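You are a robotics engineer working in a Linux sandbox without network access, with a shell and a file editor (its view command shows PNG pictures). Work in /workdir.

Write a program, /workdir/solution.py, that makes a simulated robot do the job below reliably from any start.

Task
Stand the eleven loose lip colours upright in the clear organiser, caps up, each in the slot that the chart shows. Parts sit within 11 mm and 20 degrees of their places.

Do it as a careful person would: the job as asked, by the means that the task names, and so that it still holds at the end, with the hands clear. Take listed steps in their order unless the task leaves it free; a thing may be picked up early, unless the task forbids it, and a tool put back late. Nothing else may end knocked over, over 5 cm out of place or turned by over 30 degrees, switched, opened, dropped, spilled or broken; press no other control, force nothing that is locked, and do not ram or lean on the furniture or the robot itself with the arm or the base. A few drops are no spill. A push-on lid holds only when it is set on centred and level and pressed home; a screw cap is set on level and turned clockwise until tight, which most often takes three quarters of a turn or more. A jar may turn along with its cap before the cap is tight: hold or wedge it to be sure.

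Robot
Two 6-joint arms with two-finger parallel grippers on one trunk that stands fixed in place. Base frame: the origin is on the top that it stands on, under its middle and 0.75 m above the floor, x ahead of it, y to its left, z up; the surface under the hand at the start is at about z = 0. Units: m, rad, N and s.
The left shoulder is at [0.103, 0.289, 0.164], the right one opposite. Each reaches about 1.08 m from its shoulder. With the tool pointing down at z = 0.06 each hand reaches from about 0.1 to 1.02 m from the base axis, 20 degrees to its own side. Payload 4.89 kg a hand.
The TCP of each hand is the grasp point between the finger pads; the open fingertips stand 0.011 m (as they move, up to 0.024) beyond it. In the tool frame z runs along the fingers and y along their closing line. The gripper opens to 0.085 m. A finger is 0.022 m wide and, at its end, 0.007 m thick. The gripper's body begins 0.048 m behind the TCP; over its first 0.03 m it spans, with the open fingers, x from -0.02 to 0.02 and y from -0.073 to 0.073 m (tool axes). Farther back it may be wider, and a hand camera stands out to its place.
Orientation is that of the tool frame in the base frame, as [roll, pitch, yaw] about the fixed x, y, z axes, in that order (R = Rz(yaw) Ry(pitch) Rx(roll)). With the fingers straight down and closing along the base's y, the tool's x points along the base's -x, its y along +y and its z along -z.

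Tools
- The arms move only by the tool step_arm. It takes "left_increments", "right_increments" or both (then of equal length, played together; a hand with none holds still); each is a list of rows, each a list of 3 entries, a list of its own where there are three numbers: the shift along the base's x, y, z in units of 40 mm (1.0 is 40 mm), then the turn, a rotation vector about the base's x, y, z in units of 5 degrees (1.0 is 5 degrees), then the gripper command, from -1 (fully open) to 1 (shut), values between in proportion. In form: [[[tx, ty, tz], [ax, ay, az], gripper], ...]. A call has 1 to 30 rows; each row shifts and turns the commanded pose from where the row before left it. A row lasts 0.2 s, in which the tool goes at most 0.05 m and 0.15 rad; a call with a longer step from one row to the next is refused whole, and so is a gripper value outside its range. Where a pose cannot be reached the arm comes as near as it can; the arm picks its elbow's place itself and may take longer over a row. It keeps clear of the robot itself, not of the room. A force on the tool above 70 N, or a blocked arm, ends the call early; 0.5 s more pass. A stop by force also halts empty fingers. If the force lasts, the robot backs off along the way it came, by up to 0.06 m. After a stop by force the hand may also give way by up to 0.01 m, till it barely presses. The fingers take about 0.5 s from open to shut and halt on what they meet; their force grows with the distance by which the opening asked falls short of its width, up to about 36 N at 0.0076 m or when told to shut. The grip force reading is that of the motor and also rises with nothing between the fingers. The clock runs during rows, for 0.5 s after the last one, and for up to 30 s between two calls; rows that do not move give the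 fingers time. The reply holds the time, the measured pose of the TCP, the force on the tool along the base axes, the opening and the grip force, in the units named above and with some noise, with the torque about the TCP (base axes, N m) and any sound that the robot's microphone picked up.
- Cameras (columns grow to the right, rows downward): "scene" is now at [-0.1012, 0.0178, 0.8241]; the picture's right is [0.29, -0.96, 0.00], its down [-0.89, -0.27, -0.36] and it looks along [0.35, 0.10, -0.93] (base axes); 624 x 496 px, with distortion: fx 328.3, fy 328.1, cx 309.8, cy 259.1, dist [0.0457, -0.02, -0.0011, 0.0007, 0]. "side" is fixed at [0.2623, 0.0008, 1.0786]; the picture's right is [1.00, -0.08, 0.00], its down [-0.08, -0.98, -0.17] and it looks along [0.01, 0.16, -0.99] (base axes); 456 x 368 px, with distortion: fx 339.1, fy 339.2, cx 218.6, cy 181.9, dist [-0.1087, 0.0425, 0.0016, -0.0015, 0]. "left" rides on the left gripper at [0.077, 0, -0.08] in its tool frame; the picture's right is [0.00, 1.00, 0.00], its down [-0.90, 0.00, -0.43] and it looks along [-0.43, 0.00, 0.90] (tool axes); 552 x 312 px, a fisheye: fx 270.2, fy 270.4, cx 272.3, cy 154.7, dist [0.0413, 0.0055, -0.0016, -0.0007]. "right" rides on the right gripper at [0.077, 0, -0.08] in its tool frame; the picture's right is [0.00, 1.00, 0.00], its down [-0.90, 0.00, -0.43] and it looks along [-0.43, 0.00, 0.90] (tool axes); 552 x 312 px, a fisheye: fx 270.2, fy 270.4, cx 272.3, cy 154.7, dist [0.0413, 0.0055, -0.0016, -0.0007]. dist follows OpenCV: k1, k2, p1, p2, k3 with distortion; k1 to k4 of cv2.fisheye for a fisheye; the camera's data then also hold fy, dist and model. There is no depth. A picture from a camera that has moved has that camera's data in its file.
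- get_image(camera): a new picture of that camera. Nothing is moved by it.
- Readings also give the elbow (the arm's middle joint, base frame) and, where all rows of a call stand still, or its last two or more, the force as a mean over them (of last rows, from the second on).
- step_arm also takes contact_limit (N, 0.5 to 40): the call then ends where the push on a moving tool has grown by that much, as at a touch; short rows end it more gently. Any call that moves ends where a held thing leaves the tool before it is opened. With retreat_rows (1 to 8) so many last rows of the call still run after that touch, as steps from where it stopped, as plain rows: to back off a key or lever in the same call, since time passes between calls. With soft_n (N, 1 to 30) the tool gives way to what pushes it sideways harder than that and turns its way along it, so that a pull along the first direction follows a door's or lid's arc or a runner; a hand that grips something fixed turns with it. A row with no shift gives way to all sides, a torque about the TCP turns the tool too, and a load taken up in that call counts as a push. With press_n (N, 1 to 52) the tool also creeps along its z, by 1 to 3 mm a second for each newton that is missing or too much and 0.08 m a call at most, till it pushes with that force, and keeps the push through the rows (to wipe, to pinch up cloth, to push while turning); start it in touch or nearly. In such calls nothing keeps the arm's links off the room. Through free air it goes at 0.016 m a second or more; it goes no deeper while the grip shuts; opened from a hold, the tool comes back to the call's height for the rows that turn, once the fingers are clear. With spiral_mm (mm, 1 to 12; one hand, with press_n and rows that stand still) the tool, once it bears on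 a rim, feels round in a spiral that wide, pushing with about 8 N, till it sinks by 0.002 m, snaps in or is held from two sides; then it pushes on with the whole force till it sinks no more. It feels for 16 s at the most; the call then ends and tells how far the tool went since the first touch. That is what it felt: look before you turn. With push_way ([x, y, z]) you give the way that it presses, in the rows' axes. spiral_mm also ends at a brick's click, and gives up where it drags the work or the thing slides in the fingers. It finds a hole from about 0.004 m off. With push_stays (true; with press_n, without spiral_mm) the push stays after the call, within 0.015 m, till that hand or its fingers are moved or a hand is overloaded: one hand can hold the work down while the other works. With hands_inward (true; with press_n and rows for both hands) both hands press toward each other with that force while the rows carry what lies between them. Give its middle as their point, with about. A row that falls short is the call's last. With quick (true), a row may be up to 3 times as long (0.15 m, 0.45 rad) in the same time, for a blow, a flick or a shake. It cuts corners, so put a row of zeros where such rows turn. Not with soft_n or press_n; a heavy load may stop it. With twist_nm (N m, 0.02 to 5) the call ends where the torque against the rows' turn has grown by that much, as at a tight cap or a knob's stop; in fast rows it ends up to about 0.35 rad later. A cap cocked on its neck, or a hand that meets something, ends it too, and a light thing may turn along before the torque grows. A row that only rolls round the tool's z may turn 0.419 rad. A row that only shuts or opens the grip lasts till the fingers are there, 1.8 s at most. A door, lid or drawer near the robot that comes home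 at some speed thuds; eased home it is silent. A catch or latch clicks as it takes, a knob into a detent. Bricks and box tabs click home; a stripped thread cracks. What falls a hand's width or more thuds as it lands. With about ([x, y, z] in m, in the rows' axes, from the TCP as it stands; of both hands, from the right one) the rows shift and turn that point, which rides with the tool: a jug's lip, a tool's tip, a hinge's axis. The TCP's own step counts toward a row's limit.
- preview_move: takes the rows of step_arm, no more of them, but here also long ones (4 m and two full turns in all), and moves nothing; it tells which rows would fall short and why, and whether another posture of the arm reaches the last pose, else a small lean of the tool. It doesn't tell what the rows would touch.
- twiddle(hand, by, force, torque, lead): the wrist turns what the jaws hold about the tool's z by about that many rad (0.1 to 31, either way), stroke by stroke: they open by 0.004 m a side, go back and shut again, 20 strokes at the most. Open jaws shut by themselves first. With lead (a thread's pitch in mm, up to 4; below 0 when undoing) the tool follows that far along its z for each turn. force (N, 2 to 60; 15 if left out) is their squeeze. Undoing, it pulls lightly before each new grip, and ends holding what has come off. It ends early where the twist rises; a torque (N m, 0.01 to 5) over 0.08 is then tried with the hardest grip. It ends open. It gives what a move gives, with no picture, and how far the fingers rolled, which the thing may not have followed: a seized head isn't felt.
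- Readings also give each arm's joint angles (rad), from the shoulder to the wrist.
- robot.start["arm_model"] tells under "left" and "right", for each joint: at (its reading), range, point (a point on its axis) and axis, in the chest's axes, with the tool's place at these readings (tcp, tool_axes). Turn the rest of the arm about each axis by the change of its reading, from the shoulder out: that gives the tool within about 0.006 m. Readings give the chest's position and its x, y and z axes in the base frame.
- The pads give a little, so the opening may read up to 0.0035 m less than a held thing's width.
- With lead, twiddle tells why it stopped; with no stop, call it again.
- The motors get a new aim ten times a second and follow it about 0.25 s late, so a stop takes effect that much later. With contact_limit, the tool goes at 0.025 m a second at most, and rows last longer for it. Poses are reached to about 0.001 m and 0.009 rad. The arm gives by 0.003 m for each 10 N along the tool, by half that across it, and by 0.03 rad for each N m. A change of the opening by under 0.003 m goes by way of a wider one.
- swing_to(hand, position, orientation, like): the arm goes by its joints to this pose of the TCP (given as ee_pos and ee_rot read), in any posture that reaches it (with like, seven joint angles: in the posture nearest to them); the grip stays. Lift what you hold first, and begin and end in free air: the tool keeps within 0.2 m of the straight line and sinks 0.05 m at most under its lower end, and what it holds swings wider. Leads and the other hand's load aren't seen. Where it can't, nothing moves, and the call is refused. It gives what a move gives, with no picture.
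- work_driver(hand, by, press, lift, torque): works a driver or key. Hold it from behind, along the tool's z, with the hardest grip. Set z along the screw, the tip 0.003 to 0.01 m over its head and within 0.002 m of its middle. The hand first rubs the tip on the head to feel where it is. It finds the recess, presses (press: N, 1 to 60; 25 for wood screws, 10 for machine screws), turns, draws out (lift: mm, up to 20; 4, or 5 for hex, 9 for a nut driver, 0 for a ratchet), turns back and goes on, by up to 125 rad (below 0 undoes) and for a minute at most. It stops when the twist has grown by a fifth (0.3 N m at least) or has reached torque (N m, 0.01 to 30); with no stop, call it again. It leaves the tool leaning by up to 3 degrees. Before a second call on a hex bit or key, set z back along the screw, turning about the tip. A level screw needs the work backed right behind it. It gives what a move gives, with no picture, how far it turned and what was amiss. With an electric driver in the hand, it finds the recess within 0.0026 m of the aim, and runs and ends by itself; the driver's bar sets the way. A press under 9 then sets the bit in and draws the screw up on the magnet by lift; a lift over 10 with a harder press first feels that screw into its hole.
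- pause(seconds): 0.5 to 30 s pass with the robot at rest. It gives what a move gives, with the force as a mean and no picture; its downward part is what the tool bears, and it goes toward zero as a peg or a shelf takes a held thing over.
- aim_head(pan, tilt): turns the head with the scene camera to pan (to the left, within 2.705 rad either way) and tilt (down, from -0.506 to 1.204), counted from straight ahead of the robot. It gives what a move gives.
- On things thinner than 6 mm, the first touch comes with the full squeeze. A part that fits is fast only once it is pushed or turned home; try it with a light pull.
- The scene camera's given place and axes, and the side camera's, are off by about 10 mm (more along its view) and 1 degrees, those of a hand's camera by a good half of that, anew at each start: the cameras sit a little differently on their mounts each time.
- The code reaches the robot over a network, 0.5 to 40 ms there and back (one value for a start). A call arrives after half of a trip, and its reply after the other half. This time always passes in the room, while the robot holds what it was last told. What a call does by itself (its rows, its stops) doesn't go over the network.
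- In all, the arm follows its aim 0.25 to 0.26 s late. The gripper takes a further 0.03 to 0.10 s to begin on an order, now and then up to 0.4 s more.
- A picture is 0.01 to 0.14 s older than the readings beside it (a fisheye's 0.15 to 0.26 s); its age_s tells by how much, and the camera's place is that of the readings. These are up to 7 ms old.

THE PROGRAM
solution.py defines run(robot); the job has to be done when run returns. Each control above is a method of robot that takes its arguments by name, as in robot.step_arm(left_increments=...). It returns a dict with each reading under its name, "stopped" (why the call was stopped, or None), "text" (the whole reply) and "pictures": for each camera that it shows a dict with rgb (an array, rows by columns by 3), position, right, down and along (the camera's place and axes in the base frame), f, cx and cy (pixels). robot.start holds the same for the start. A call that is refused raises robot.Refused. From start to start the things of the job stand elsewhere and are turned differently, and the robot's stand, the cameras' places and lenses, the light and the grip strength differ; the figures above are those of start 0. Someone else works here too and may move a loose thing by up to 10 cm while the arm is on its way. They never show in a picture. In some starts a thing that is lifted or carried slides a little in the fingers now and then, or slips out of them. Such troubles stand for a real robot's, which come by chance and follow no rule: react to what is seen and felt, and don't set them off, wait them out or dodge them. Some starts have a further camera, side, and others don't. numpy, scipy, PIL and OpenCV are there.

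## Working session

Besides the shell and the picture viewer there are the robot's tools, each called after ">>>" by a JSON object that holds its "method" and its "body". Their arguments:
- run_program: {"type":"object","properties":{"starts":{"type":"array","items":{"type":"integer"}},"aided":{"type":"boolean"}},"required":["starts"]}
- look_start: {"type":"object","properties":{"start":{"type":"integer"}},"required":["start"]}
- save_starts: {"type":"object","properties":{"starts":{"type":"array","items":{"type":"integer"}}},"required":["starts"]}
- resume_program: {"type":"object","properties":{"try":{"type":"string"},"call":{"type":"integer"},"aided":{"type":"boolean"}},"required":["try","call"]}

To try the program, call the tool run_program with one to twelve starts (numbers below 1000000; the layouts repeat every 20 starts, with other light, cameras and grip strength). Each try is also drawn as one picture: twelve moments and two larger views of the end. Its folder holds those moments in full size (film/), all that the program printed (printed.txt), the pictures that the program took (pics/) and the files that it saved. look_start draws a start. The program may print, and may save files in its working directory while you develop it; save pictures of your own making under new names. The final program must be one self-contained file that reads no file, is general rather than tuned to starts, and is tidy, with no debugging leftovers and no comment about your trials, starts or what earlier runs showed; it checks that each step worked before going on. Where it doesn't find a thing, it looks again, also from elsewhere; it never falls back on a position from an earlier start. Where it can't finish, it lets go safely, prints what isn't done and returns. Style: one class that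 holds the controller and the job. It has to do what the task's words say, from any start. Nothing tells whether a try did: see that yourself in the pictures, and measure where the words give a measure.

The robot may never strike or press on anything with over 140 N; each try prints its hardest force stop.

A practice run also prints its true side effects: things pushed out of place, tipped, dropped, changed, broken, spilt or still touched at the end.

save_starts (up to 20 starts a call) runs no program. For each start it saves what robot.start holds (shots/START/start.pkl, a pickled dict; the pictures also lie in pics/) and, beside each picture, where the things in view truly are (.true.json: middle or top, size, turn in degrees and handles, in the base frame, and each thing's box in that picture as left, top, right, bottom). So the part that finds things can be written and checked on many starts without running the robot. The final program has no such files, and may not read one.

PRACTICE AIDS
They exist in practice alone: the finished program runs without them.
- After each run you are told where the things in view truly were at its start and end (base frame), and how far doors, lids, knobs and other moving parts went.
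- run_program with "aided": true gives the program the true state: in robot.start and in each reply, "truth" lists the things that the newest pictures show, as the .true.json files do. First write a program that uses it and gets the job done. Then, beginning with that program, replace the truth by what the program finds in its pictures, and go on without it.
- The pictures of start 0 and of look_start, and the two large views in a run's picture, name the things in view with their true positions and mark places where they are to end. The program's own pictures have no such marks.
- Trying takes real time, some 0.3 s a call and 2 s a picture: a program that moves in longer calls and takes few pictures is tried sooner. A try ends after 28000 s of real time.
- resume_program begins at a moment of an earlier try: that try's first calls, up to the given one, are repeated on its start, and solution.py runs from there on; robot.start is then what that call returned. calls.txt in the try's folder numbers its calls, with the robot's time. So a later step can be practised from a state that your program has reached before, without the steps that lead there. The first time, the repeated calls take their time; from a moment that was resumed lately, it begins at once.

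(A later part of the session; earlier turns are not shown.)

>>> {"method": "run_program", "body": {"starts": [0,10,12,13,14,15,17,18], "aided": true}}

```text
start 0: the program ran to its end; ended at 1012 s after 769 calls; force stops 0; side effects: none; picture: runs/022_start0/film.png
truly, at the start (base frame, m): slim nude lip gloss middle [0.263, -0.059, 0.007], turned -83.0 degrees; coral lip gloss middle [0.273, -0.154, 0.007], turned -78.0 degrees; spare mauve lip gloss middle [0.226, 0.137, 0.008], turned -103.0 degrees; rose lip gloss middle [0.243, 0.231, 0.007], turned -79.0 degrees; grey lip gloss middle [0.273, 0.089, 0.008], turned -81.0 degrees; lilac lip gloss middle [0.226, -0.218, 0.008], turned -109.0 degrees; black lipstick middle [0.215, 0.032, 0.014], turned 130.0 degrees; blush pink lip gloss middle [0.244, -0.101, 0.009], turned -89.0 degrees; yellow lip gloss middle [0.23, 0.285, 0.011], turned -98.0 degrees; spare cherry lip gloss middle [0.258, -0.014, 0.008], turned -83.0 degrees; red and white lipstick middle [0.336, 0.19, 0.015], turned -33.0 degrees; pink rosette lip gloss wand middle [0.427, -0.074, 0.102], turned -90.0 degrees; dark teal lip gloss wand middle [0.427, -0.047, 0.103], turned -90.0 degrees; plum lip gloss wand middle [0.427, -0.022, 0.103], turned -90.0 degrees; brick-red lip gloss wand middle [0.428, -0.13, 0.095], turned -90.0 degrees; beige square lip gloss wand middle [0.427, 0.0, 0.103], turned -90.0 degrees
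truly, at the end (base frame, m): slim nude lip gloss middle [0.262, -0.06, 0.007], turned -84.0 degrees; coral lip gloss middle [0.378, -0.024, 0.043], turned 50.0 degrees; spare mauve lip gloss middle [0.374, -0.053, 0.045], turned 57.0 degrees; rose lip gloss middle [0.375, -0.079, 0.043], turned 90.0 degrees; grey lip gloss middle [0.355, -0.103, 0.035], turned 127.0 degrees; lilac lip gloss middle [0.226, -0.218, 0.008], turned -109.0 degrees; black lipstick middle [0.349, -0.002, 0.017], turned 125.0 degrees; blush pink lip gloss middle [0.242, 0.02, 0.009], turned 102.0 degrees; yellow lip gloss middle [0.349, -0.054, 0.032], turned 178.0 degrees; spare cherry lip gloss middle [0.231, 0.034, 0.008], turned -78.0 degrees; red and white lipstick middle [0.35, -0.132, 0.018], turned -83.0 degrees; black lipstick cap middle [0.349, -0.002, 0.052], turned 125.0 degrees; square dusty pink lip gloss wand middle [0.4, -0.002, 0.079], turned -89.0 degrees; beige square lip gloss wand middle [0.426, -0.001, 0.103], turned -89.0 degrees; spare cherry lip gloss wand middle [0.207, 0.029, 0.008], turned -78.0 degrees; blush pink lip gloss wand middle [0.224, 0.016, 0.009], turned 102.0 degrees
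Trouble: the rose gloss left the fingers
Trouble: the rose gloss left the fingers
Trouble: the black lipstick left the fingers
Trouble: the black lipstick was not found
Trouble: the black lipstick was not found
Trouble: the yellow gloss left the fingers
Trouble: the grey gloss left the fingers
Trouble: the fingers have no room at the grey gloss
Trouble: the fingers have no room at the grey gloss
Trouble: the pale pink gloss left the fingers
Trouble: the fingers did not get hold of the pale pink gloss
Trouble: the coral gloss left the fingers
Trouble: the fingers have no room at the coral gloss
Trouble: the fingers have no room at the coral gloss
Trouble: the pale pink gloss is not where it was
Trouble: the fingers have no room at the grey gloss
Traceback (most recent call last):
  File "solution.py", line 1380, in run
    try: j.run(); j.review()
         ~~~~~^^
  File "solution.py", line 1190, in run
    self.search()
    ~~~~~~~~~~~^^
  File "solution.py", line 1285, in search
    if s.lost>1: raise ValueError('lost')
                 ^^^^^^^^^^^^^^^^^^^^^^^^
ValueError: lost

clock 1011.5 real 2541

start 10: the program ran to its end; ended at 1842 s after 1464 calls; force stops 0; side effects: lipstick white/cap was pushed out of place; lipstick white/cap came off; picture: runs/022_start10/film.png
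truly, at the start (base frame, m): slim nude lip gloss middle [0.252, -0.116, 0.007], turned -93.0 degrees; coral lip gloss middle [0.241, -0.199, 0.007], turned -92.0 degrees; spare mauve lip gloss middle [0.23, 0.071, 0.008], turned -98.0 degrees; rose lip gloss middle [0.229, 0.171, 0.007], turned -96.0 degrees; grey lip gloss middle [0.23, 0.014, 0.008], turned -97.0 degrees; lilac lip gloss middle [0.253, -0.26, 0.008], turned -88.0 degrees; black lipstick middle [0.296, 0.004, 0.014], turned -28.0 degrees; blush pink lip gloss middle [0.239, -0.154, 0.009], turned -84.0 degrees; yellow lip gloss middle [0.224, 0.228, 0.011], turned -74.0 degrees; spare cherry lip gloss middle [0.283, -0.072, 0.008], turned -91.0 degrees; red and white lipstick middle [0.408, 0.26, 0.015], turned -170.0 degrees; grey-blue click pen button middle [0.598, 0.327, 0.168], slid to -0.0 (shut 0.0, open 0.005); white and lime pen button middle [0.614, 0.313, 0.166], slid to -0.0 (shut 0.0, open 0.005); brick-red lip gloss wand middle [0.428, -0.18, 0.095], turned -90.0 degrees; pink rosette lip gloss wand middle [0.427, -0.124, 0.102], turned -90.0 degrees; mint pen cap middle [0.566, 0.321, 0.13], turned -59.0 degrees
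truly, at the end (base frame, m): slim nude lip gloss middle [0.374, -0.049, 0.05], turned -59.0 degrees; coral lip gloss middle [0.374, -0.076, 0.042], turned 56.0 degrees; spare mauve lip gloss middle [0.379, -0.097, 0.044], turned 59.0 degrees; rose lip gloss middle [0.376, -0.128, 0.043], turned 89.0 degrees; grey lip gloss middle [0.31, 0.105, 0.008], turned -176.0 degrees; lilac lip gloss middle [0.327, -0.179, 0.036], turned 117.0 degrees; black lipstick middle [0.349, -0.05, 0.017], turned -33.0 degrees; blush pink lip gloss middle [0.349, -0.076, 0.033], turned 75.0 degrees; yellow lip gloss middle [0.349, -0.103, 0.032], turned -81.0 degrees; spare cherry lip gloss middle [0.252, -0.159, 0.008], turned 95.0 degrees; red and white lipstick middle [0.354, 0.076, 0.011], turned 150.0 degrees; lilac lip gloss wand middle [0.327, -0.179, 0.059], turned 117.0 degrees; rose lip gloss wand middle [0.376, -0.128, 0.066], turned 89.0 degrees; pink pearl lip gloss wand middle [0.408, -0.159, 0.077], turned -90.0 degrees; yellow lip gloss wand middle [0.349, -0.103, 0.053], turned -81.0 degrees; brick-red lip gloss wand middle [0.428, -0.18, 0.095], turned -90.0 degrees
truly, parts that move: grey-blue click pen button slides from 0 (shut) to 5 (open) mm: -0 at the start, -0 to -0 on the way, -0 at the end; white and lime pen button slides from 0 (shut) to 5 (open) mm: -0 at the start, -0 to -0 on the way, -0 at the end; red and white lipstick sleeve turns from 0 (shut) to 300 (open) degrees: 0.5 at the start, 0.5 to 0.5 on the way, 0.5 at the end; red and white lipstick bullet slides from 0 (shut) to 14 (open) mm: 0 at the start, 0 to 0 on the way, 0 at the end
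Trouble: the red and white lipstick left the fingers
Trouble: the red and white lipstick left the fingers
Trouble: the rose gloss left the fingers
Trouble: the mauve gloss left the fingers
Trouble: the fingers did not get hold of the pale pink gloss
Trouble: the pale pink gloss left the fingers
Trouble: the pale pink gloss left the fingers
Trouble: the coral gloss left the fingers
Trouble: the nude gloss left the fingers
Trouble: the nude gloss left the fingers
Trouble: the grey gloss left the fingers
Trouble: the fingers did not get hold of the grey gloss
Trouble: the fingers did not get hold of the grey gloss
Trouble: the fingers did not get hold of the red and white lipstick
Trouble: the yellow gloss left the fingers
Trouble: the fingers did not get hold of the yellow gloss
Trouble: the mauve gloss is not where it was
Trouble: the fingers have no room at the mauve gloss
Trouble: the yellow gloss left the fingers
Trouble: the fingers did not get hold of the red and white lipstick
Trouble: the fingers have no room at the mauve gloss
Trouble: the fingers did not get hold of the grey gloss
Trouble: the cherry gloss left the fingers
Trouble: the fingers have no room at the cherry gloss
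Trouble: the fingers have no room at the cherry gloss
Trouble: the fingers did not get hold of the red and white lipstick
Trouble: the fingers have no room at the mauve gloss
Trouble: the grey gloss does not go into its slot
Trouble: the lilac gloss left the fingers
^^^^
  File "solution.py", line 210, in play
    raise RuntimeError(f"the {tube.name} left the fingers")
RuntimeError: the lilac gloss left the fingers

During handling of the above exception, another exception occurred:

Traceback (most recent call last):
  File "solution.py", line 1380, in run
    try: j.run(); j.review()
         ~~~~~^^
  File "solution.py", line 1194, in run
    self.put_away(tube)
    ~~~~~~~~~~~~~^^^^^^
  File "solution.py", line 1295, in put_away
    if s.troubles>9: raise ValueError('giving up')
                     ^^^^^^^^^^^^^^^^^^^^^^^^^^^^^
ValueError: giving up

clock 1842.2 real 3152

start 12: the program ran to its end; ended at 1284 s after 996 calls; force stops 0; side effects: none; picture: runs/022_start12/film.png
truly, at the start (base frame, m): slim nude lip gloss middle [0.269, -0.112, 0.007], turned -90.0 degrees; coral lip gloss middle [0.24, -0.209, 0.007], turned -94.0 degrees; spare mauve lip gloss middle [0.254, 0.072, 0.008], turned -92.0 degrees; rose lip gloss middle [0.242, 0.154, 0.007], turned -99.0 degrees; grey lip gloss middle [0.285, 0.024, 0.008], turned -100.0 degrees; lilac lip gloss middle [0.238, -0.252, 0.008], turned -78.0 degrees; black lipstick middle [0.281, -0.024, 0.014], turned -29.0 degrees; blush pink lip gloss middle [0.245, -0.148, 0.009], turned -90.0 degrees; yellow lip gloss middle [0.222, 0.224, 0.011], turned -76.0 degrees; spare cherry lip gloss middle [0.255, -0.071, 0.008], turned -85.0 degrees; red and white lipstick middle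 [0.315, 0.201, 0.015], turned 179.0 degrees; dark teal lip gloss wand middle [0.427, -0.097, 0.103], turned -90.0 degrees; plum lip gloss wand middle [0.427, -0.072, 0.103], turned -90.0 degrees; pink rosette lip gloss wand middle [0.427, -0.124, 0.102], turned -90.0 degrees; beige square lip gloss wand middle [0.427, -0.05, 0.103], turned -90.0 degrees; grey-blue click pen button middle [0.598, 0.327, 0.168], slid to -0.0 (shut 0.0, open 0.005)
truly, at the end (base frame, m): slim nude lip gloss middle [0.374, -0.049, 0.05], turned 77.0 degrees; coral lip gloss middle [0.373, -0.075, 0.042], turned 52.0 degrees; spare mauve lip gloss middle [0.375, -0.101, 0.045], turned 89.0 degrees; rose lip gloss middle [0.374, -0.129, 0.043], turned -56.0 degrees; grey lip gloss middle [0.374, -0.153, 0.03], turned 125.0 degrees; lilac lip gloss middle [0.407, -0.219, 0.008], turned 93.0 degrees; black lipstick middle [0.347, -0.05, 0.017], turned -23.0 degrees; blush pink lip gloss middle [0.307, -0.076, 0.03], turned 130.0 degrees; yellow lip gloss middle [0.349, -0.103, 0.032], turned 67.0 degrees; spare cherry lip gloss middle [0.35, -0.154, 0.04], turned 72.0 degrees; red and white lipstick middle [0.347, -0.18, 0.018], turned 55.0 degrees; spare cherry lip gloss wand middle [0.35, -0.154, 0.064], turned 72.0 degrees; rose lip gloss wand middle [0.374, -0.129, 0.066], turned -56.0 degrees; grey lip gloss wand middle [0.374, -0.153, 0.064], turned 125.0 degrees; pink pearl lip gloss wand middle [0.4, -0.156, 0.077], turned -91.0 degrees; black-capped terracotta lip gloss wand middle [0.4, -0.132, 0.078], turned -91.0 degrees
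truly, parts that move: grey-blue click pen button slides from 0 (shut) to 5 (open) mm: -0 at the start, -0 to -0 on the way, -0 at the end; white and lime pen button slides from 0 (shut) to 5 (open) mm: -0 at the start, -0 to -0 on the way, -0 at the end; powder compact catch slides from 0 (shut) to 2 (open) mm: -0 at the start, -0 to -0 on the way, -0 at the end
Trouble: the red and white lipstick left the fingers
Trouble: the rose gloss left the fingers
Trouble: the fingers have no room at the rose gloss
Trouble: the black lipstick left the fingers
Trouble: the pale pink gloss left the fingers
Trouble: the pale pink gloss is not where it was
Trouble: the pale pink gloss is not where it was
Trouble: the lilac gloss left the fingers
Trouble: the lilac gloss left the fingers
Trouble: the lilac gloss is not where it was
Trouble: the pale pink gloss is not where it was
Trouble: the lilac gloss is not where it was
Trouble: the pale pink gloss is not where it was
Trouble: the lilac gloss is not where it was
clock 1284.1 real 2215

start 13: the program ran to its end; ended at 1452 s after 1234 calls; force stops 0; side effects: gloss grey/cap was dropped, not set down; picture: runs/022_start13/film.png
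truly, at the start (base frame, m): slim nude lip gloss middle [0.245, -0.166, 0.007], turned -90.0 degrees; coral lip gloss middle [0.248, -0.249, 0.007], turned -93.0 degrees; spare mauve lip gloss middle [0.231, 0.041, 0.008], turned -80.0 degrees; rose lip gloss middle [0.252, 0.103, 0.007], turned -100.0 degrees; grey lip gloss middle [0.245, -0.024, 0.008], turned -104.0 degrees; lilac lip gloss middle [0.231, -0.31, 0.008], turned -93.0 degrees; black lipstick middle [0.311, -0.05, 0.014], turned -167.0 degrees; blush pink lip gloss middle [0.23, -0.207, 0.009], turned -98.0 degrees; yellow lip gloss middle [0.237, 0.161, 0.011], turned -91.0 degrees; spare cherry lip gloss middle [0.239, -0.114, 0.008], turned -111.0 degrees; red and white lipstick middle [0.399, 0.129, 0.015], turned -137.0 degrees; brick-red lip gloss wand middle [0.428, -0.23, 0.095], turned -90.0 degrees; pink rosette lip gloss wand middle [0.427, -0.174, 0.102], turned -90.0 degrees; dark teal lip gloss wand middle [0.427, -0.147, 0.103], turned -90.0 degrees; dove-topped lip gloss wand middle [0.428, -0.204, 0.093], turned -90.0 degrees; plum lip gloss wand middle [0.427, -0.122, 0.103], turned -90.0 degrees
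truly, at the end (base frame, m): slim nude lip gloss middle [0.245, -0.165, 0.007], turned -89.0 degrees; coral lip gloss middle [0.375, -0.126, 0.042], turned 57.0 degrees; spare mauve lip gloss middle [0.375, -0.153, 0.045], turned 38.0 degrees; rose lip gloss middle [0.381, -0.172, 0.042], turned 126.0 degrees; grey lip gloss middle [0.276, -0.181, 0.009], turned 95.0 degrees; lilac lip gloss middle [0.373, -0.233, 0.044], turned -59.0 degrees; black lipstick middle [0.347, -0.098, 0.017], turned -174.0 degrees; blush pink lip gloss middle [0.353, -0.121, 0.034], turned 173.0 degrees; yellow lip gloss middle [0.348, -0.153, 0.032], turned 65.0 degrees; spare cherry lip gloss middle [0.352, -0.194, 0.038], turned 83.0 degrees; red and white lipstick middle [0.293, -0.231, 0.014], turned 176.0 degrees; spare cherry lip gloss wand middle [0.357, -0.184, 0.06], turned 83.0 degrees; lilac lip gloss wand middle [0.373, -0.233, 0.067], turned -59.0 degrees; black-capped terracotta lip gloss wand middle [0.4, -0.179, 0.078], turned -90.0 degrees; spare mauve lip gloss wand middle [0.375, -0.153, 0.069], turned 38.0 degrees; pink pearl lip gloss wand middle [0.407, -0.196, 0.076], turned -90.0 degrees
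truly, parts that move: grey-blue click pen button slides from 0 (shut) to 5 (open) mm: -0 at the start, -0 to -0 on the way, -0 at the end; white and lime pen button slides from 0 (shut) to 5 (open) mm: -0 at the start, -0 to -0 on the way, -0 at the end
Trouble: the red and white lipstick left the fingers
Trouble: the fingers have no room at the red and white lipstick
Trouble: the fingers have no room at the red and white lipstick
Trouble: the pale pink gloss is not where it was
Trouble: the pale pink gloss left the fingers
Trouble: the mauve gloss left the fingers
Trouble: the mauve gloss left the fingers
Trouble: the yellow gloss left the fingers
Trouble: the yellow gloss left the fingers
Trouble: the pale pink gloss is not where it was
Trouble: the grey gloss left the fingers
Trouble: the fingers did not get hold of the grey gloss
Trouble: the rose gloss is not where it was
Trouble: the fingers have no room at the rose gloss
Trouble: the fingers have no room at the rose gloss
Trouble: the fingers have no room at the pale pink gloss
Trouble: the fingers have no room at the rose gloss
Trouble: the fingers have no room at the red and white lipstick
Trouble: the fingers have no room at the pale pink gloss
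Trouble: the fingers did not get hold of the nude gloss
Trouble: the fingers did not get hold of the nude gloss
Trouble: the fingers did not get hold of the nude gloss
Trouble: the fingers did not get hold of the nude gloss
Trouble: the fingers have no room at the rose gloss
Trouble: the fingers did not get hold of the grey gloss
Trouble: the fingers did not get hold of the grey gloss
Trouble: the lilac gloss left the fingers
Trouble: the lilac gloss left the fingers
Trouble: the cherry gloss is not where it was
ine 1180, in put_away
    raise RuntimeError(f"the fingers have no room at the {tube.name}")
RuntimeError: the fingers have no room at the cherry gloss

During handling of the above exception, another exception occurred:

Traceback (most recent call last):
  File "solution.py", line 1380, in run
    try: j.run(); j.review()
         ~~~~~^^
  File "solution.py", line 1194, in run
    self.put_away(tube)
    ~~~~~~~~~~~~~^^^^^^
  File "solution.py", line 1295, in put_away
    if s.troubles>9: raise ValueError('giving up')
                     ^^^^^^^^^^^^^^^^^^^^^^^^^^^^^
ValueError: giving up

clock 1452.1 real 2527

start 14: the program ran to its end; ended at 1341 s after 1066 calls; force stops 0; side effects: gloss yellow/cap is still touched; picture: runs/022_start14/film.png
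truly, at the start (base frame, m): slim nude lip gloss middle [0.19, -0.171, 0.007], turned -93.0 degrees; coral lip gloss middle [0.22, -0.251, 0.007], turned -89.0 degrees; spare mauve lip gloss middle [0.182, 0.037, 0.008], turned -84.0 degrees; rose lip gloss middle [0.181, 0.11, 0.007], turned -88.0 degrees; grey lip gloss middle [0.219, -0.008, 0.008], turned -82.0 degrees; lilac lip gloss middle [0.173, -0.322, 0.008], turned -107.0 degrees; black lipstick middle [0.258, -0.053, 0.014], turned 77.0 degrees; blush pink lip gloss middle [0.178, -0.209, 0.009], turned -95.0 degrees; yellow lip gloss middle [0.171, 0.182, 0.011], turned -84.0 degrees; spare cherry lip gloss middle [0.218, -0.116, 0.008], turned -88.0 degrees; red and white lipstick middle [0.27, 0.097, 0.015], turned -16.0 degrees; lilac highlighter pen cap middle [0.52, 0.215, 0.123], turned -58.0 degrees; grey-capped pen cap middle [0.507, 0.226, 0.119], turned -59.0 degrees; green-capped pen cap middle [0.502, 0.242, 0.123], turned -59.0 degrees; black gel pen cap middle [0.565, 0.23, 0.138], turned -59.0 degrees; mint pen cap middle [0.516, 0.271, 0.13], turned -59.0 degrees
truly, at the end (base frame, m): slim nude lip gloss middle [0.322, -0.1, 0.05], turned -103.0 degrees; coral lip gloss middle [0.317, -0.134, 0.04], turned 100.0 degrees; spare mauve lip gloss middle [0.326, -0.151, 0.045], turned 55.0 degrees; rose lip gloss middle [0.325, -0.177, 0.043], turned 90.0 degrees; grey lip gloss middle [0.326, -0.205, 0.03], turned -169.0 degrees; lilac lip gloss middle [0.328, -0.23, 0.044], turned 130.0 degrees; black lipstick middle [0.297, -0.1, 0.017], turned 46.0 degrees; blush pink lip gloss middle [0.297, -0.128, 0.033], turned 25.0 degrees; yellow lip gloss middle [0.275, -0.217, 0.104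], turned 111.0 degrees; spare cherry lip gloss middle [0.299, -0.205, 0.04], turned 66.0 degrees; red and white lipstick middle [0.3, -0.231, 0.018], turned -36.0 degrees; yellow lip gloss wand middle [0.279, -0.212, 0.124], turned 111.0 degrees; spare cherry lip gloss wand middle [0.299, -0.205, 0.064], turned 66.0 degrees; lilac lip gloss wand middle [0.328, -0.23, 0.067], turned 130.0 degrees; rose lip gloss wand middle [0.325, -0.177, 0.066], turned 90.0 degrees; grey lip gloss wand middle [0.326, -0.205, 0.064], turned -169.0 degrees
Trouble: the black lipstick left the fingers
Trouble: the fingers have no room at the black lipstick
Trouble: the fingers have no room at the black lipstick
Trouble: the pale pink gloss left the fingers
Trouble: the grey gloss left the fingers
Trouble: the cherry gloss left the fingers
Trouble: the nude gloss left the fingers
Trouble: the coral gloss is not where it was
Trouble: the fingers have no room at the coral gloss
Trouble: the yellow gloss is not where it was
Trouble: there is no way to the slot of the yellow gloss
Trouble: the coral gloss left the fingers
Trouble: there is no way to the slot of the yellow gloss
Trouble: the fingers did not get hold of the coral gloss
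Trouble: there is no way to the slot of the yellow gloss
Trouble: the fingers did not get hold of the coral gloss
Trouble: there is no way to the slot of the yellow gloss
clock 1341.1 real 2419

start 15: the program ran to its end; ended at 1074 s after 815 calls; force stops 0; side effects: none; picture: runs/022_start15/film.png
truly, at the start (base frame, m): slim nude lip gloss middle [0.243, -0.124, 0.007], turned -98.0 degrees; coral lip gloss middle [0.269, -0.211, 0.007], turned -97.0 degrees; spare mauve lip gloss middle [0.244, 0.081, 0.008], turned -89.0 degrees; rose lip gloss middle [0.229, 0.173, 0.007], turned -91.0 degrees; grey lip gloss middle [0.235, 0.037, 0.008], turned -82.0 degrees; lilac lip gloss middle [0.228, -0.258, 0.008], turned -81.0 degrees; black lipstick middle [0.31, -0.001, 0.014], turned 56.0 degrees; blush pink lip gloss middle [0.249, -0.165, 0.009], turned -82.0 degrees; yellow lip gloss middle [0.232, 0.225, 0.011], turned -92.0 degrees; spare cherry lip gloss middle [0.231, -0.073, 0.008], turned -84.0 degrees; red and white lipstick middle [0.318, 0.095, 0.015], turned 154.0 degrees; green-capped pen cap middle [0.552, 0.292, 0.123], turned -59.0 degrees; grey-blue click pen button middle [0.598, 0.327, 0.168], slid to -0.0 (shut 0.0, open 0.005); mint pen cap middle [0.566, 0.321, 0.13], turned -59.0 degrees; grey-capped pen cap middle [0.556, 0.276, 0.119], turned -59.0 degrees; lilac highlighter pen cap middle [0.57, 0.265, 0.123], turned -58.0 degrees
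truly, at the end (base frame, m): slim nude lip gloss middle [0.374, -0.05, 0.05], turned 73.0 degrees; coral lip gloss middle [0.374, -0.076, 0.042], turned 56.0 degrees; spare mauve lip gloss middle [0.374, -0.102, 0.045], turned 55.0 degrees; rose lip gloss middle [0.376, -0.127, 0.043], turned 87.0 degrees; grey lip gloss middle [0.375, -0.155, 0.03], turned 122.0 degrees; lilac lip gloss middle [0.375, -0.181, 0.044], turned 110.0 degrees; black lipstick middle [0.347, -0.051, 0.017], turned -97.0 degrees; blush pink lip gloss middle [0.349, -0.078, 0.033], turned -165.0 degrees; yellow lip gloss middle [0.348, -0.103, 0.032], turned 133.0 degrees; spare cherry lip gloss middle [0.35, -0.155, 0.04], turned 77.0 degrees; red and white lipstick middle [0.348, -0.183, 0.018], turned 159.0 degrees; spare cherry lip gloss wand middle [0.35, -0.155, 0.064], turned 77.0 degrees; rose lip gloss wand middle [0.376, -0.127, 0.066], turned 87.0 degrees; lilac lip gloss wand middle [0.375, -0.181, 0.067], turned 110.0 degrees; grey lip gloss wand middle [0.375, -0.155, 0.064], turned 122.0 degrees; black-capped terracotta lip gloss wand middle [0.401, -0.133, 0.078], turned -90.0 degrees
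truly, parts that move: grey-blue click pen button slides from 0 (shut) to 5 (open) mm: -0 at the start, -0 to -0 on the way, -0 at the end; white and lime pen button slides from 0 (shut) to 5 (open) mm: -0 at the start, -0 to -0 on the way, -0 at the end
Trouble: the red and white lipstick left the fingers
Trouble: the black lipstick left the fingers
Trouble: the black lipstick left the fingers
Trouble: the pale pink gloss left the fingers
Trouble: the nude gloss left the fingers
Trouble: the lilac gloss left the fingers
clock 1074.2 real 1940

start 17: the program ran to its end; ended at 1315 s after 991 calls; force stops 0; side effects: none; picture: runs/022_start17/film.png
truly, at the start (base frame, m): slim nude lip gloss middle [0.187, -0.105, 0.007], turned -92.0 degrees; coral lip gloss middle [0.214, -0.203, 0.007], turned -88.0 degrees; spare mauve lip gloss middle [0.183, 0.079, 0.008], turned -103.0 degrees; rose lip gloss middle [0.195, 0.172, 0.007], turned -90.0 degrees; grey lip gloss middle [0.234, 0.028, 0.008], turned -89.0 degrees; lilac lip gloss middle [0.211, -0.261, 0.008], turned -85.0 degrees; black lipstick middle [0.249, -0.029, 0.014], turned 34.0 degrees; blush pink lip gloss middle [0.191, -0.163, 0.009], turned -82.0 degrees; yellow lip gloss middle [0.184, 0.21, 0.011], turned -85.0 degrees; spare cherry lip gloss middle [0.194, -0.069, 0.008], turned -93.0 degrees; red and white lipstick middle [0.222, 0.131, 0.015], turned -39.0 degrees; grey-blue click pen button middle [0.548, 0.327, 0.168], slid to -0.0 (shut 0.0, open 0.005); white and lime pen button middle [0.564, 0.313, 0.166], slid to -0.0 (shut 0.0, open 0.005); gold pen cap middle [0.568, 0.296, 0.148], turned -59.0 degrees; mint pen cap middle [0.516, 0.321, 0.13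], turned -59.0 degrees; black gel pen cap middle [0.565, 0.28, 0.138], turned -59.0 degrees
truly, at the end (base frame, m): slim nude lip gloss middle [0.324, -0.05, 0.05], turned 92.0 degrees; coral lip gloss middle [0.328, -0.075, 0.061], turned 56.0 degrees; spare mauve lip gloss middle [0.324, -0.103, 0.045], turned 36.0 degrees; rose lip gloss middle [0.324, -0.128, 0.043], turned 91.0 degrees; grey lip gloss middle [0.326, -0.154, 0.03], turned 131.0 degrees; lilac lip gloss middle [0.325, -0.22, 0.036], turned 152.0 degrees; black lipstick middle [0.297, -0.051, 0.017], turned 54.0 degrees; blush pink lip gloss middle [0.299, -0.077, 0.033], turned -8.0 degrees; yellow lip gloss middle [0.301, -0.101, 0.032], turned 85.0 degrees; spare cherry lip gloss middle [0.3, -0.154, 0.04], turned 72.0 degrees; red and white lipstick middle [0.3, -0.18, 0.018], turned -65.0 degrees; spare cherry lip gloss wand middle [0.3, -0.154, 0.064], turned 72.0 degrees; rose lip gloss wand middle [0.324, -0.128, 0.066], turned 91.0 degrees; grey lip gloss wand middle [0.326, -0.154, 0.064], turned 131.0 degrees; pink pearl lip gloss wand middle [0.352, -0.155, 0.077], turned -90.0 degrees; black-capped terracotta lip gloss wand middle [0.352, -0.131, 0.078], turned -90.0 degrees
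truly, parts that move: grey-blue click pen button slides from 0 (shut) to 5 (open) mm: -0 at the start, -0 to -0 on the way, -0 at the end; white and lime pen button slides from 0 (shut) to 5 (open) mm: -0 at the start, -0 to -0 on the way, -0 at the end
Trouble: the red and white lipstick left the fingers
Trouble: the rose gloss left the fingers
Trouble: the left arm did not get where it was sent
Trouble: the black lipstick left the fingers
Trouble: the black lipstick was not found
Trouble: the mauve gloss left the fingers
Trouble: the coral gloss left the fingers
Trouble: the fingers have no room at the coral gloss
Trouble: the fingers have no room at the coral gloss
Trouble: the yellow gloss left the fingers
Trouble: the pale pink gloss left the fingers
Trouble: the lilac gloss left the fingers
Trouble: the fingers did not get hold of the lilac gloss
Trouble: the fingers did not get hold of the lilac gloss
Trouble: the fingers have no room at the coral gloss
Trouble: the fingers did not get hold of the lilac gloss
Trouble: the fingers have no room at the coral gloss
Trouble: the lilac gloss left the fingers
clock 1315.2 real 2845

start 18: the program ran to its end; ended at 1583 s after 1242 calls; force stops 0; side effects: none; picture: runs/022_start18/film.png
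truly, at the start (base frame, m): slim nude lip gloss middle [0.24, -0.118, 0.007], turned -88.0 degrees; coral lip gloss middle [0.232, -0.21, 0.007], turned -89.0 degrees; spare mauve lip gloss middle [0.237, 0.084, 0.008], turned -99.0 degrees; rose lip gloss middle [0.226, 0.171, 0.007], turned -104.0 degrees; grey lip gloss middle [0.304, 0.038, 0.008], turned -77.0 degrees; lilac lip gloss middle [0.261, -0.247, 0.008], turned -88.0 degrees; black lipstick middle [0.295, -0.024, 0.014], turned -29.0 degrees; blush pink lip gloss middle [0.241, -0.159, 0.009], turned -99.0 degrees; yellow lip gloss middle [0.23, 0.22, 0.011], turned -89.0 degrees; spare cherry lip gloss middle [0.274, -0.074, 0.008], turned -92.0 degrees; red and white lipstick middle [0.406, 0.231, 0.015], turned -122.0 degrees; grey-blue click pen button middle [0.598, 0.326, 0.168], slid to -0.0 (shut 0.0, open 0.005); green-capped pen cap middle [0.552, 0.292, 0.123], turned -59.0 degrees; mint pen cap middle [0.566, 0.321, 0.13], turned -59.0 degrees; grey-capped pen cap middle [0.557, 0.276, 0.119], turned -59.0 degrees; white and lime pen button middle [0.614, 0.313, 0.166], slid to -0.0 (shut 0.0, open 0.005)
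truly, at the end (base frame, m): slim nude lip gloss middle [0.375, -0.049, 0.05], turned -13.0 degrees; coral lip gloss middle [0.374, -0.076, 0.042], turned 62.0 degrees; spare mauve lip gloss middle [0.374, -0.102, 0.045], turned 57.0 degrees; rose lip gloss middle [0.375, -0.129, 0.043], turned 90.0 degrees; grey lip gloss middle [0.375, -0.154, 0.03], turned 129.0 degrees; lilac lip gloss middle [0.376, -0.179, 0.044], turned -95.0 degrees; black lipstick middle [0.348, -0.05, 0.017], turned -34.0 degrees; blush pink lip gloss middle [0.349, -0.075, 0.033], turned -147.0 degrees; yellow lip gloss middle [0.349, -0.102, 0.032], turned 114.0 degrees; spare cherry lip gloss middle [0.349, -0.155, 0.04], turned 71.0 degrees; red and white lipstick middle [0.35, -0.179, 0.018], turned -179.0 degrees; spare cherry lip gloss wand middle [0.349, -0.155, 0.064], turned 71.0 degrees; rose lip gloss wand middle [0.375, -0.129, 0.066], turned 90.0 degrees; lilac lip gloss wand middle [0.376, -0.179, 0.067], turned -95.0 degrees; grey lip gloss wand middle [0.375, -0.154, 0.064], turned 129.0 degrees; pink pearl lip gloss wand middle [0.402, -0.155, 0.077], turned -90.0 degrees
truly, parts that move: grey-blue click pen button slides from 0 (shut) to 5 (open) mm: -0 at the start, -0 to -0 on the way, -0 at the end; white and lime pen button slides from 0 (shut) to 5 (open) mm: -0 at the start, -0 to -0 on the way, -0 at the end
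Trouble: the red and white lipstick left the fingers
Trouble: the coral gloss left the fingers
Trouble: the fingers have no room at the coral gloss
Trouble: the pale pink gloss left the fingers
Trouble: the yellow gloss left the fingers
Trouble: the yellow gloss is not where it was
Trouble: the yellow gloss was not found
Trouble: the fingers did not get hold of the grey gloss
Trouble: the fingers did not get hold of the grey gloss
Trouble: the fingers did not get hold of the grey gloss
Trouble: the nude gloss left the fingers
Trouble: the fingers did not get hold of the nude gloss
Trouble: the nude gloss left the fingers
Trouble: the cherry gloss left the fingers
Trouble: the lilac gloss left the fingers
clock 1582.7 real 2839
```

```bash
cd /workdir && cat > lg2.sh <<'E'
#!/bin/bash
grep 'INDUCED\|truth\|TROUBLE\|ROLL\|rolled\|found\|wall\|left the tool\|Error' runs/$1/log.txt | grep -v 'left the fingers\|no truth' | cut -c1-5,18-200 | sed 's/stopped in row.*/SLIP/; s/array//g; s/  */ /g; s/, /,/g; s/ gloss//; s/ lipstick//; s/foot-O//; s/\[ /[/g; s/0\./\./g; s/ \]/]/g; s/the fingers //' | awk '{k=$0; sub(/^ *[0-9]+/,"",k); if(!(k in s) || k ~ /TROUBLE/) print; s[k]=1}'
E
chmod +x lg2.sh; for n in 0 10 12 13; do echo == $n; ./lg2.sh 022_start$n | cut -c1-130; done
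```

```text
== 0
 st3,.1835,.0573] [-.3,.5,-.3] SLIP
 84 found rose (([.351,.161,.006]),([-.64,.77,.])) err foot [-2.1 -2.1 -.5] top [.9 .5 -.5]
 115 INDUCED rose 5 8
 141 truth rose True  [.039 -.012 .008] [. . 1.] slot off [-. 1. -.]
 141 found rose (([.375,-.077,.008]),([.,.,1.])) err foot [. . .] top [. . .]
 163 INDUCED black 5 8
 165 found black None missing; true [.31 -.001 .031] [. . 1.]
 228 truth black True  [.014 .065 .003] [. . 1.] slot off [1. -. .]
 228 found black (([.35 ,. ,.003]),([.,.,1.])) err foot [. . .] top [. . .]
 256 INDUCED yellow 0 4
 282 truth yellow False  [-.032 .076 .011] [.16 -.99 -.] slot off [-45. 63. 8.]
 282 found yellow (([.304,.011,.011]),([.16,-.99,-.])) err foot [. . .] top [-. . .]
 306 ROLL yellow [.304 .011 .011] [.16 -.99 -.]
 314 rolled [.289 .008 .011] [.285,-.033,.065,9.316,-.286]
 371 INDUCED grey 0 5
 397 truth yellow True  [.013 .01 .003] [. .05 1.] slot off [-. -3. .]
 397 truth grey False  [.007 -.038 .017] [.54 . .84] slot off [-32. 1. 9.]
 397 found grey (([.343,-.103,.017]),([.54,. ,.84])) err foot [. . .] top [. . .]
 421 TROUBLE have no room at the grey
 445 TROUBLE have no room at the grey
 456 INDUCED pale pink 5 17
 462 found pale pink (([.293,-.025,.009]),([-.99,-.16,.])) err foot [59.1 9.4 .] top [-98.4 -18.6 .]
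 466 ROLL pale pink [.293 -.023 .009] [-.98 -.18 .]
 473 rolled [.291 -.008 .009] [.248,-.005,.06,-79.274,-.0]
 485 TROUBLE did not get hold of the pale pink
 514 INDUCED coral 4 5
 540 truth coral False  [.034 .043 .01] [.24 -.04 .97] slot off [-5. 3. 2.]
 540 found coral (([.37 ,-.023,.01]),([.24,-.04,.97])) err foot [-1.8 -4. .] top [3.3 7.2 .]
 564 TROUBLE have no room at the coral
 588 TROUBLE have no room at the coral
 592 ROLL pale pink [.281 -.015 .009] [-.98 -.19 .]
 599 rolled [.278 .001 .009] [.235,.003,.06,-79.102,-.115]
 603 ROLL pale pink [.278 -.002 .009] [-.98 -.2 .]
 610 rolled [.275 .014 .009] [.233,.015,.06,-78.071,-.115]
 614 ROLL pale pink [.275 .01 .009] [-.98 -.2 .]
 621 rolled [.272 .026 .009] [.23,.029,.06,-78.988,-.172]
 625 TROUBLE the pale pink is not where it was
 685 found pale pink None missing; true [.213 .014 .009] [.98 .21 .]
 709 TROUBLE have no room at the grey
 769 found pale pink None missing; true [.271 .027 .009] [-.98 -.22 .]
 iraise ValueError('lost')
Value
== 10
 50 INDUCED red and white 14 15
 76 truth red and white False  [-.046 -.033 .01] [.36 .93 .] slot off [-59. 32. 7.]
 76 found red and white (([.291,-.148,.01]),([.36,.93,.])) err foot [-1.7 -28. -1.] top [41.5 108.3 -1.]
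 100 ROLL red and white [.291 -.148 .01] [.36 .93 .]
 107 rolled [.276 -.142 .01] [.28,-.106,.063,-21.176,.115]
 111 ROLL red and white [.27 -.14 .01] [.48 .88 .]
 118 rolled [.256 -.132 .01] [.265,-.096,.064,-29.026,.286]
 122 ROLL red and white [.262 -.139 .01] [.33 .94 .]
 129 rolled [.247 -.134 .01] [.248,-.093,.063,-19.113,-.0]
 133 ROLL red and white [.241 -.132 .01] [.42 .91 .]
 141 rolled [.256 -.138 .01] [.279,-.108,.062,-204.694,-.0]
 152 INDUCED red and white 0 14
 158 found red and white (([.258,-.14 ,.01]),([.39,.92,.])) err foot [1.6 -.5 -1.] top [-1.1 .7 -1.]
 241 INDUCED rose 3 8
 267 truth rose True  [.04 -.014 .008] [. . 1.] slot off [1. -1. -.]
 271 found rose (([.376,-.129,.008]),([.,.,1.])) err foot [. . .] top [. . .]
 330 INDUCED mauve 2 5
 356 truth mauve False  [.017 .015 .004] [. . 1.] slot off [-22. 2. -4.]
 356 found mauve (([.353,-.1 ,.004]),([.,.,1.])) err foot [. . .] top [. . .]
 413 TROUBLE did not get hold of the pale pink
 427 INDUCED pale pink 6 20
 433 found pale pink (([.302,-.12 ,.009]),([-.81,.59,.])) err foot [47.7 -37.6 .] top [-78.3 6.8 .]
 463 INDUCED pale pink 2 5
 489 truth pale pink False  [-.011 .04 .] [. . 1.] slot off [-24. 1. -3.]
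 489 found pale pink (([.325,-.075,.]),([.,.,1.])) err foot [. . .] top [. . .]
 519 INDUCED coral 5 5
 545 truth coral True  [.038 .039 .008] [. . 1.] slot off [-1. -. -1.]
 545 found coral (([.374,-.076,.008]),([.,.,1.])) err foot [. . .] top [. . .]
 556 wall .08499999999999999
 556 INDUCED nude 0 0
 582 truth nude False  [.098 .09 .006] [-1. -. -.] slot off [59. 24. -2.]
 582 found nude (([.434,-.025,.006]),([-1.,-.,-.])) err foot [. . -.5] top [. . -.5]
 606 ROLL nude [.434 -.025 .006] [-1. -. -.]
 613 rolled [.434 -.018 .006] [.331,.001,.053,-9.275,11.918]
 637 truth nude False  [.015 .099 .006] [1. .02 .] slot off [-24. 34. -2.]
 637 ROLL nude [.351 -.016 .006] [1. .02 .]
 644 rolled [.351 . .006] [.411,.027,.048,-89.301,22.116]
 680 INDUCED nude 0 8
 706 truth nude True  [.038 .066 .008] [. . 1.] slot off [-1. . .]
 706 found nude (([.374,-.049,.008]),([.,.,1.])) err foot [. . .] top [. . .]
 736 INDUCED grey 2 4
 762 truth grey False  [-.007 -.016 .031] [.02 -.97 -.24] slot off [-46. 23. 23.]
 762 found grey (([.33 ,-.131,.031]),([.02,-.97,-.24])) err foot [. . .] top [-. . .]
 794 TROUBLE did not get hold of the grey
 826 TROUBLE did not get hold of the grey
 851 TROUBLE did not get hold of the red and white
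 923 INDUCED yellow 0 4
 949 truth yellow False  [-.033 -.016 .011] [-.93 .37 -.] slot off [-46. -29. 8.]
 949 truth grey False  [-.008 -.017 .031] [.02 -.97 -.24] slot off [-47. 22. 23.]
 949 truth mauve False  [.037 .011 .01] [.12 .21 .97] slot off [-1. -3. 2.]
 949 found yellow (([.303,-.131,.011]),([-.93,.37,-.])) err foot [. . .] top [. -. .]
 958 TROUBLE did not get hold of the yellow
 966 TROUBLE the mauve is not where it was
 990 found mauve (([.373,-.105,.01]),([.12,.21,.97])) err foot [2.6 -12.8 .] top [-4.5 22.2 .]
1014 TROUBLE have no room at the mauve
1038 truth yellow False  [-.033 -.015 .011] [-.93 .37 -.] slot off [-46. -28. 8.]
1070 found yellow (([.289,.15 ,.011]),([.68,.74,.])) err foot [.8 -2.5 .] top [.2 -1.9 .]
1081 TROUBLE did not get hold of the red and white
1105 truth grey False  [-.009 -.018 .031] [.02 -.97 -.24] slot off [-48. 21. 23.]
1105 TROUBLE have no room at the mauve
1179 TROUBLE did not get hold of the grey
1209 INDUCED cherry 2 2
1235 truth grey False  [-.018 -.035 .008] [-.97 -.26 -.] slot off [-57. 4. 1.]
1235 truth mauve False  [.037 .009 .009] [.15 .25 .96] slot off [-2. -4. 1.]
1235 truth cherry False  [-.002 -.036 .025] [.89 .13 .44] slot off [-15. 3. 22.]
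1235 found cherry (([.335,-.152,.025]),([.89,.13,.44])) err foot [. . .] top [. . .]
1259 TROUBLE have no room at the cherry
1283 TROUBLE have no room at the cherry
1294 TROUBLE did not get hold of the red and white
1318 TROUBLE have no room at the mauve
1412 TROUBLE the grey does not go into its slot
1428 INDUCED lilac 9 26
1434 found lilac (([.331,-.252,.009]),([-1. ,-.08,.])) err foot [.2 -1.7 1.] top [.1 .2 1.]
1461 INDUCED lilac 28 29
 i>9: raise ValueError('giving up')
Valueg up
== 12
 50 INDUCED red and white 9 13
 76 truth red and white False  [-.026 .064 .] [. . 1.] slot off [-4. 129. -3.]
 76 found red and white (([.31 ,-.051,.]),([.,.,1.])) err foot [. . .] top [. . .]
 154 INDUCED rose 0 5
 180 truth rose False  [-.004 -.015 .006] [-1. . .] slot off [-43. -2. -2.]
 180 found rose (([.332,-.13 ,.006]),([-1.,.,.])) err foot [7. . -.5] top [-12. . -.5]
 204 truth rose False  [-.074 -.015 .006] [1. . .] slot off [-113. -2. -2.]
 204 ROLL rose [.262 -.13 .006] [1. . .]
 205 TROUBLE have no room at the rose
 219 INDUCED black 3 4
 245 truth black False  [-.029 .076 .] [. . 1.] slot off [-42. 1. -3.]
 245 found black (([.307,-.039,.]),([.,.,1.])) err foot [. . .] top [. . .]
 342 INDUCED pale pink 0 5
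 368 truth pale pink False  [-.029 .039 .] [. . 1.] slot off [-42. -. -3.]
 368 found pale pink (([.307,-.076,.]),([.,.,1.])) err foot [. . .] top [. . .]
 376 TROUBLE the pale pink is not where it was
 408 TROUBLE the pale pink is not where it was
 640 INDUCED lilac 12 26
 646 found lilac (([.286,-.314,.009]),([-.99,-.13,.])) err foot [.6 -1.4 1.] top [.8 -3.4 1.]
 676 INDUCED lilac 0 4
 702 truth lilac False  [.035 -.105 .009] [1. .05 .] slot off [-4. -4. 1.]
 702 found lilac (([.371,-.22 ,.009]),([1. ,.05,.])) err foot [. . 1.] top [-. -. 1.]
 726 ROLL lilac [.371 -.22 .009] [1. .05 .]
 732 rolled [.371 -.22 .009] [.384,-.232,.057,92.796,21.887]
 756 truth lilac False  [.035 -.106 .009] [1. .05 .] slot off [-4. -41. 1.]
 756 ROLL lilac [.371 -.221 .009] [1. .05 .]
 761 rolled [.371 -.221 .009] [.384,-.234,.057,92.681,21.887]
 766 TROUBLE the lilac is not where it was
 790 found lilac (([.371,-.221,.009]),([1. ,.05,.])) err foot [. . 1.] top [-. -. 1.]
 798 TROUBLE the pale pink is not where it was
 826 TROUBLE the lilac is not where it was
 858 TROUBLE the pale pink is not where it was
 972 TROUBLE the lilac is not where it was
== 13
 53 INDUCED red and white 4 5
 79 truth red and white False  [.01 -.075 .028] [-.02 .91 .42] slot off [-4. -1. 25.]
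 79 found red and white (([.346,-.241,.028]),([-.02,.91,.42])) err foot [. . .] top [. -. .]
 103 TROUBLE have no room at the red and white
 127 TROUBLE have no room at the red and white
 161 TROUBLE the pale pink is not where it was
 165 found pale pink (([.261,-.212,.009]),([-.99,.11,.])) err foot [1.2 -1.3 .] top [.9 -3.6 .]
 194 INDUCED pale pink 2 5
 220 truth red and white False  [.01 -.074 .028] [-.02 .91 .42] slot off [-4. -9. 25.]
 220 truth pale pink False  [-.012 .039 .] [. . 1.] slot off [-24. -1. -3.]
 220 found pale pink (([.325,-.127,.]),([.,.,1.])) err foot [. . .] top [. . .]
 st72,.0699,.0555] [.4,-.1,.0] SLIP
 279 found mauve (([.349,.013,.008]),([-.57,.82,.])) err foot [-1.5 -3.4 -.5] top [.1 -2.2 -.5]
 310 INDUCED mauve 2 8
 336 truth red and white False  [.009 -.074 .028] [-.02 .91 .42] slot off [-5. -9. 25.]
 336 truth mauve True  [.038 .014 .008] [. . 1.] slot off [-. -. 1.]
 336 found mauve (([.375,-.152,.008]),([.,.,1.])) err foot [. . .] top [. . .]
 353 found yellow (([.377,.033,.011]),([.,1.,.])) err foot [-2.2 -.8 .] top [-2.2 -.8 .]
 366 INDUCED yellow 1 4
 392 truth yellow False  [-.059 .016 .008] [.93 .1 .36] slot off [-72. 3. 5.]
 392 truth pale pink False  [.011 .037 .006] [.2 .3 .93] slot off [-2. -3. 3.]
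 392 found yellow (([.277,-.15 ,.008]),([.93,.1 ,.36])) err foot [.1 -1.4 .] top [-.2 2.6 -.]
 464 TROUBLE the pale pink is not where it was
 488 truth red and white False  [.01 -.075 .028] [-.02 .91 .41] slot off [-4. -1. 25.]
 488 truth pale pink False  [.01 .035 .006] [.21 .31 .93] slot off [-2. -4. 3.]
 488 found pale pink (([.347,-.13 ,.006]),([.21,.31,.93])) err foot [-4.9 1.8 .] top [8.1 -3. .]
 553 INDUCED grey 18 19
 579 truth grey False  [-.08 -.017 .008] [1. .03 .] slot off [-119. 22. 1.]
 579 truth rose False  [.035 -.019 .01] [.23 .35 .91] slot off [-4. -6. 2.]
 579 found grey (([.257,-.183,.008]),([1. ,.03,.])) err foot [. . -.5] top [-. -. -.5]
 611 TROUBLE did not get hold of the grey
 619 TROUBLE the rose is not where it was
 643 found rose (([.372,-.184,.01]),([.23,.35,.91])) err foot [3.6 -3.4 .] top [-6.2 5.8 .]
 667 TROUBLE have no room at the rose
 691 TROUBLE have no room at the rose
 756 truth red and white False  [.009 -.075 .028] [-.02 .91 .41] slot off [-5. -1. 25.]
 756 truth rose False  [.037 -.019 .01] [.21 .37 .91] slot off [-2. -7. 2.]
 756 TROUBLE have no room at the pale pink
 780 TROUBLE have no room at the rose
 804 TROUBLE have no room at the red and white
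 828 TROUBLE have no room at the pale pink
 837 TROUBLE did not get hold of the nude
 846 TROUBLE did not get hold of the nude
 855 TROUBLE did not get hold of the nude
 864 TROUBLE did not get hold of the nude
 927 truth rose False  [.032 -.016 .011] [.35 .26 .9] slot off [-7. -3. 3.]
 927 TROUBLE have no room at the rose
 951 truth grey False  [-.081 -.017 .008] [1. .03 .] slot off [-12. 22. 1.]
 959 TROUBLE did not get hold of the grey
 983 truth grey False  [-.081 -.017 .008] [1. .07 .] slot off [-121. 22. 1.]
 983 truth rose False  [.037 -.02 .011] [.21 .38 .9] slot off [-2. -7. 3.]
 991 TROUBLE did not get hold of the grey
1002 wall .08499999999999999
1002 INDUCED lilac 0 0
1028 truth lilac False  [.087 .092 .009] [-1. -. -.] slot off [48. 156. 1.]
1028 truth rose False  [.032 -.015 .011] [.35 .26 .9] slot off [-7. -3. 3.]
1028 found lilac (([.424,-.074,.009]),([-1.,-.,-.])) err foot [. . 1.] top [. -. 1.]
1052 ROLL lilac [.424 -.074 .009] [-1. -. -.]
1058 rolled [.424 -.074 .009] [.375,-.057,.056,-9.103,22.632]
1082 truth lilac False  [.087 .091 .009] [-1. -. -.] slot off [48. 155. 1.]
1082 ROLL lilac [.424 -.075 .009] [-1. -. -.]
1090 rolled [.424 -.064 .009] [.376,-.037,.05,-9.389,22.002]
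1114 truth lilac False  [.088 .099 .009] [-1. -.03 -.] slot off [49. 164. 1.]
1114 ROLL lilac [.425 -.067 .009] [-1. -.03 -.]
1122 rolled [.424 -.051 .009] [.378,-.027,.05,-87.868,22.116]
1152 INDUCED lilac 4 5
1178 truth red and white False  [-.045 -.08 .009] [.07 .94 .33] slot off [-58. -14. 6.]
1178 truth lilac True  [.036 -.067 .008] [. . 1.] slot off [-3. -3. .]
1178 truth cherry False  [.008 -.043 .005] [.2 .41 .89] slot off [-5. -4. 2.]
1178 found lilac (([.373,-.233,.008]),([.,.,1.])) err foot [. . .] top [. . .]
1186 TROUBLE the cherry is not where it was
1210 found cherry (([.345,-.209,.005]),([.2 ,.41,.89])) err foot [. . .] top [. . .]
1234 TROUBLE have no room at the cherry
 rError(f"have no room at the {tube.name}")
Runti fingers have no room at the cherry
 i>9: raise ValueError('giving up')
Valueg up
```

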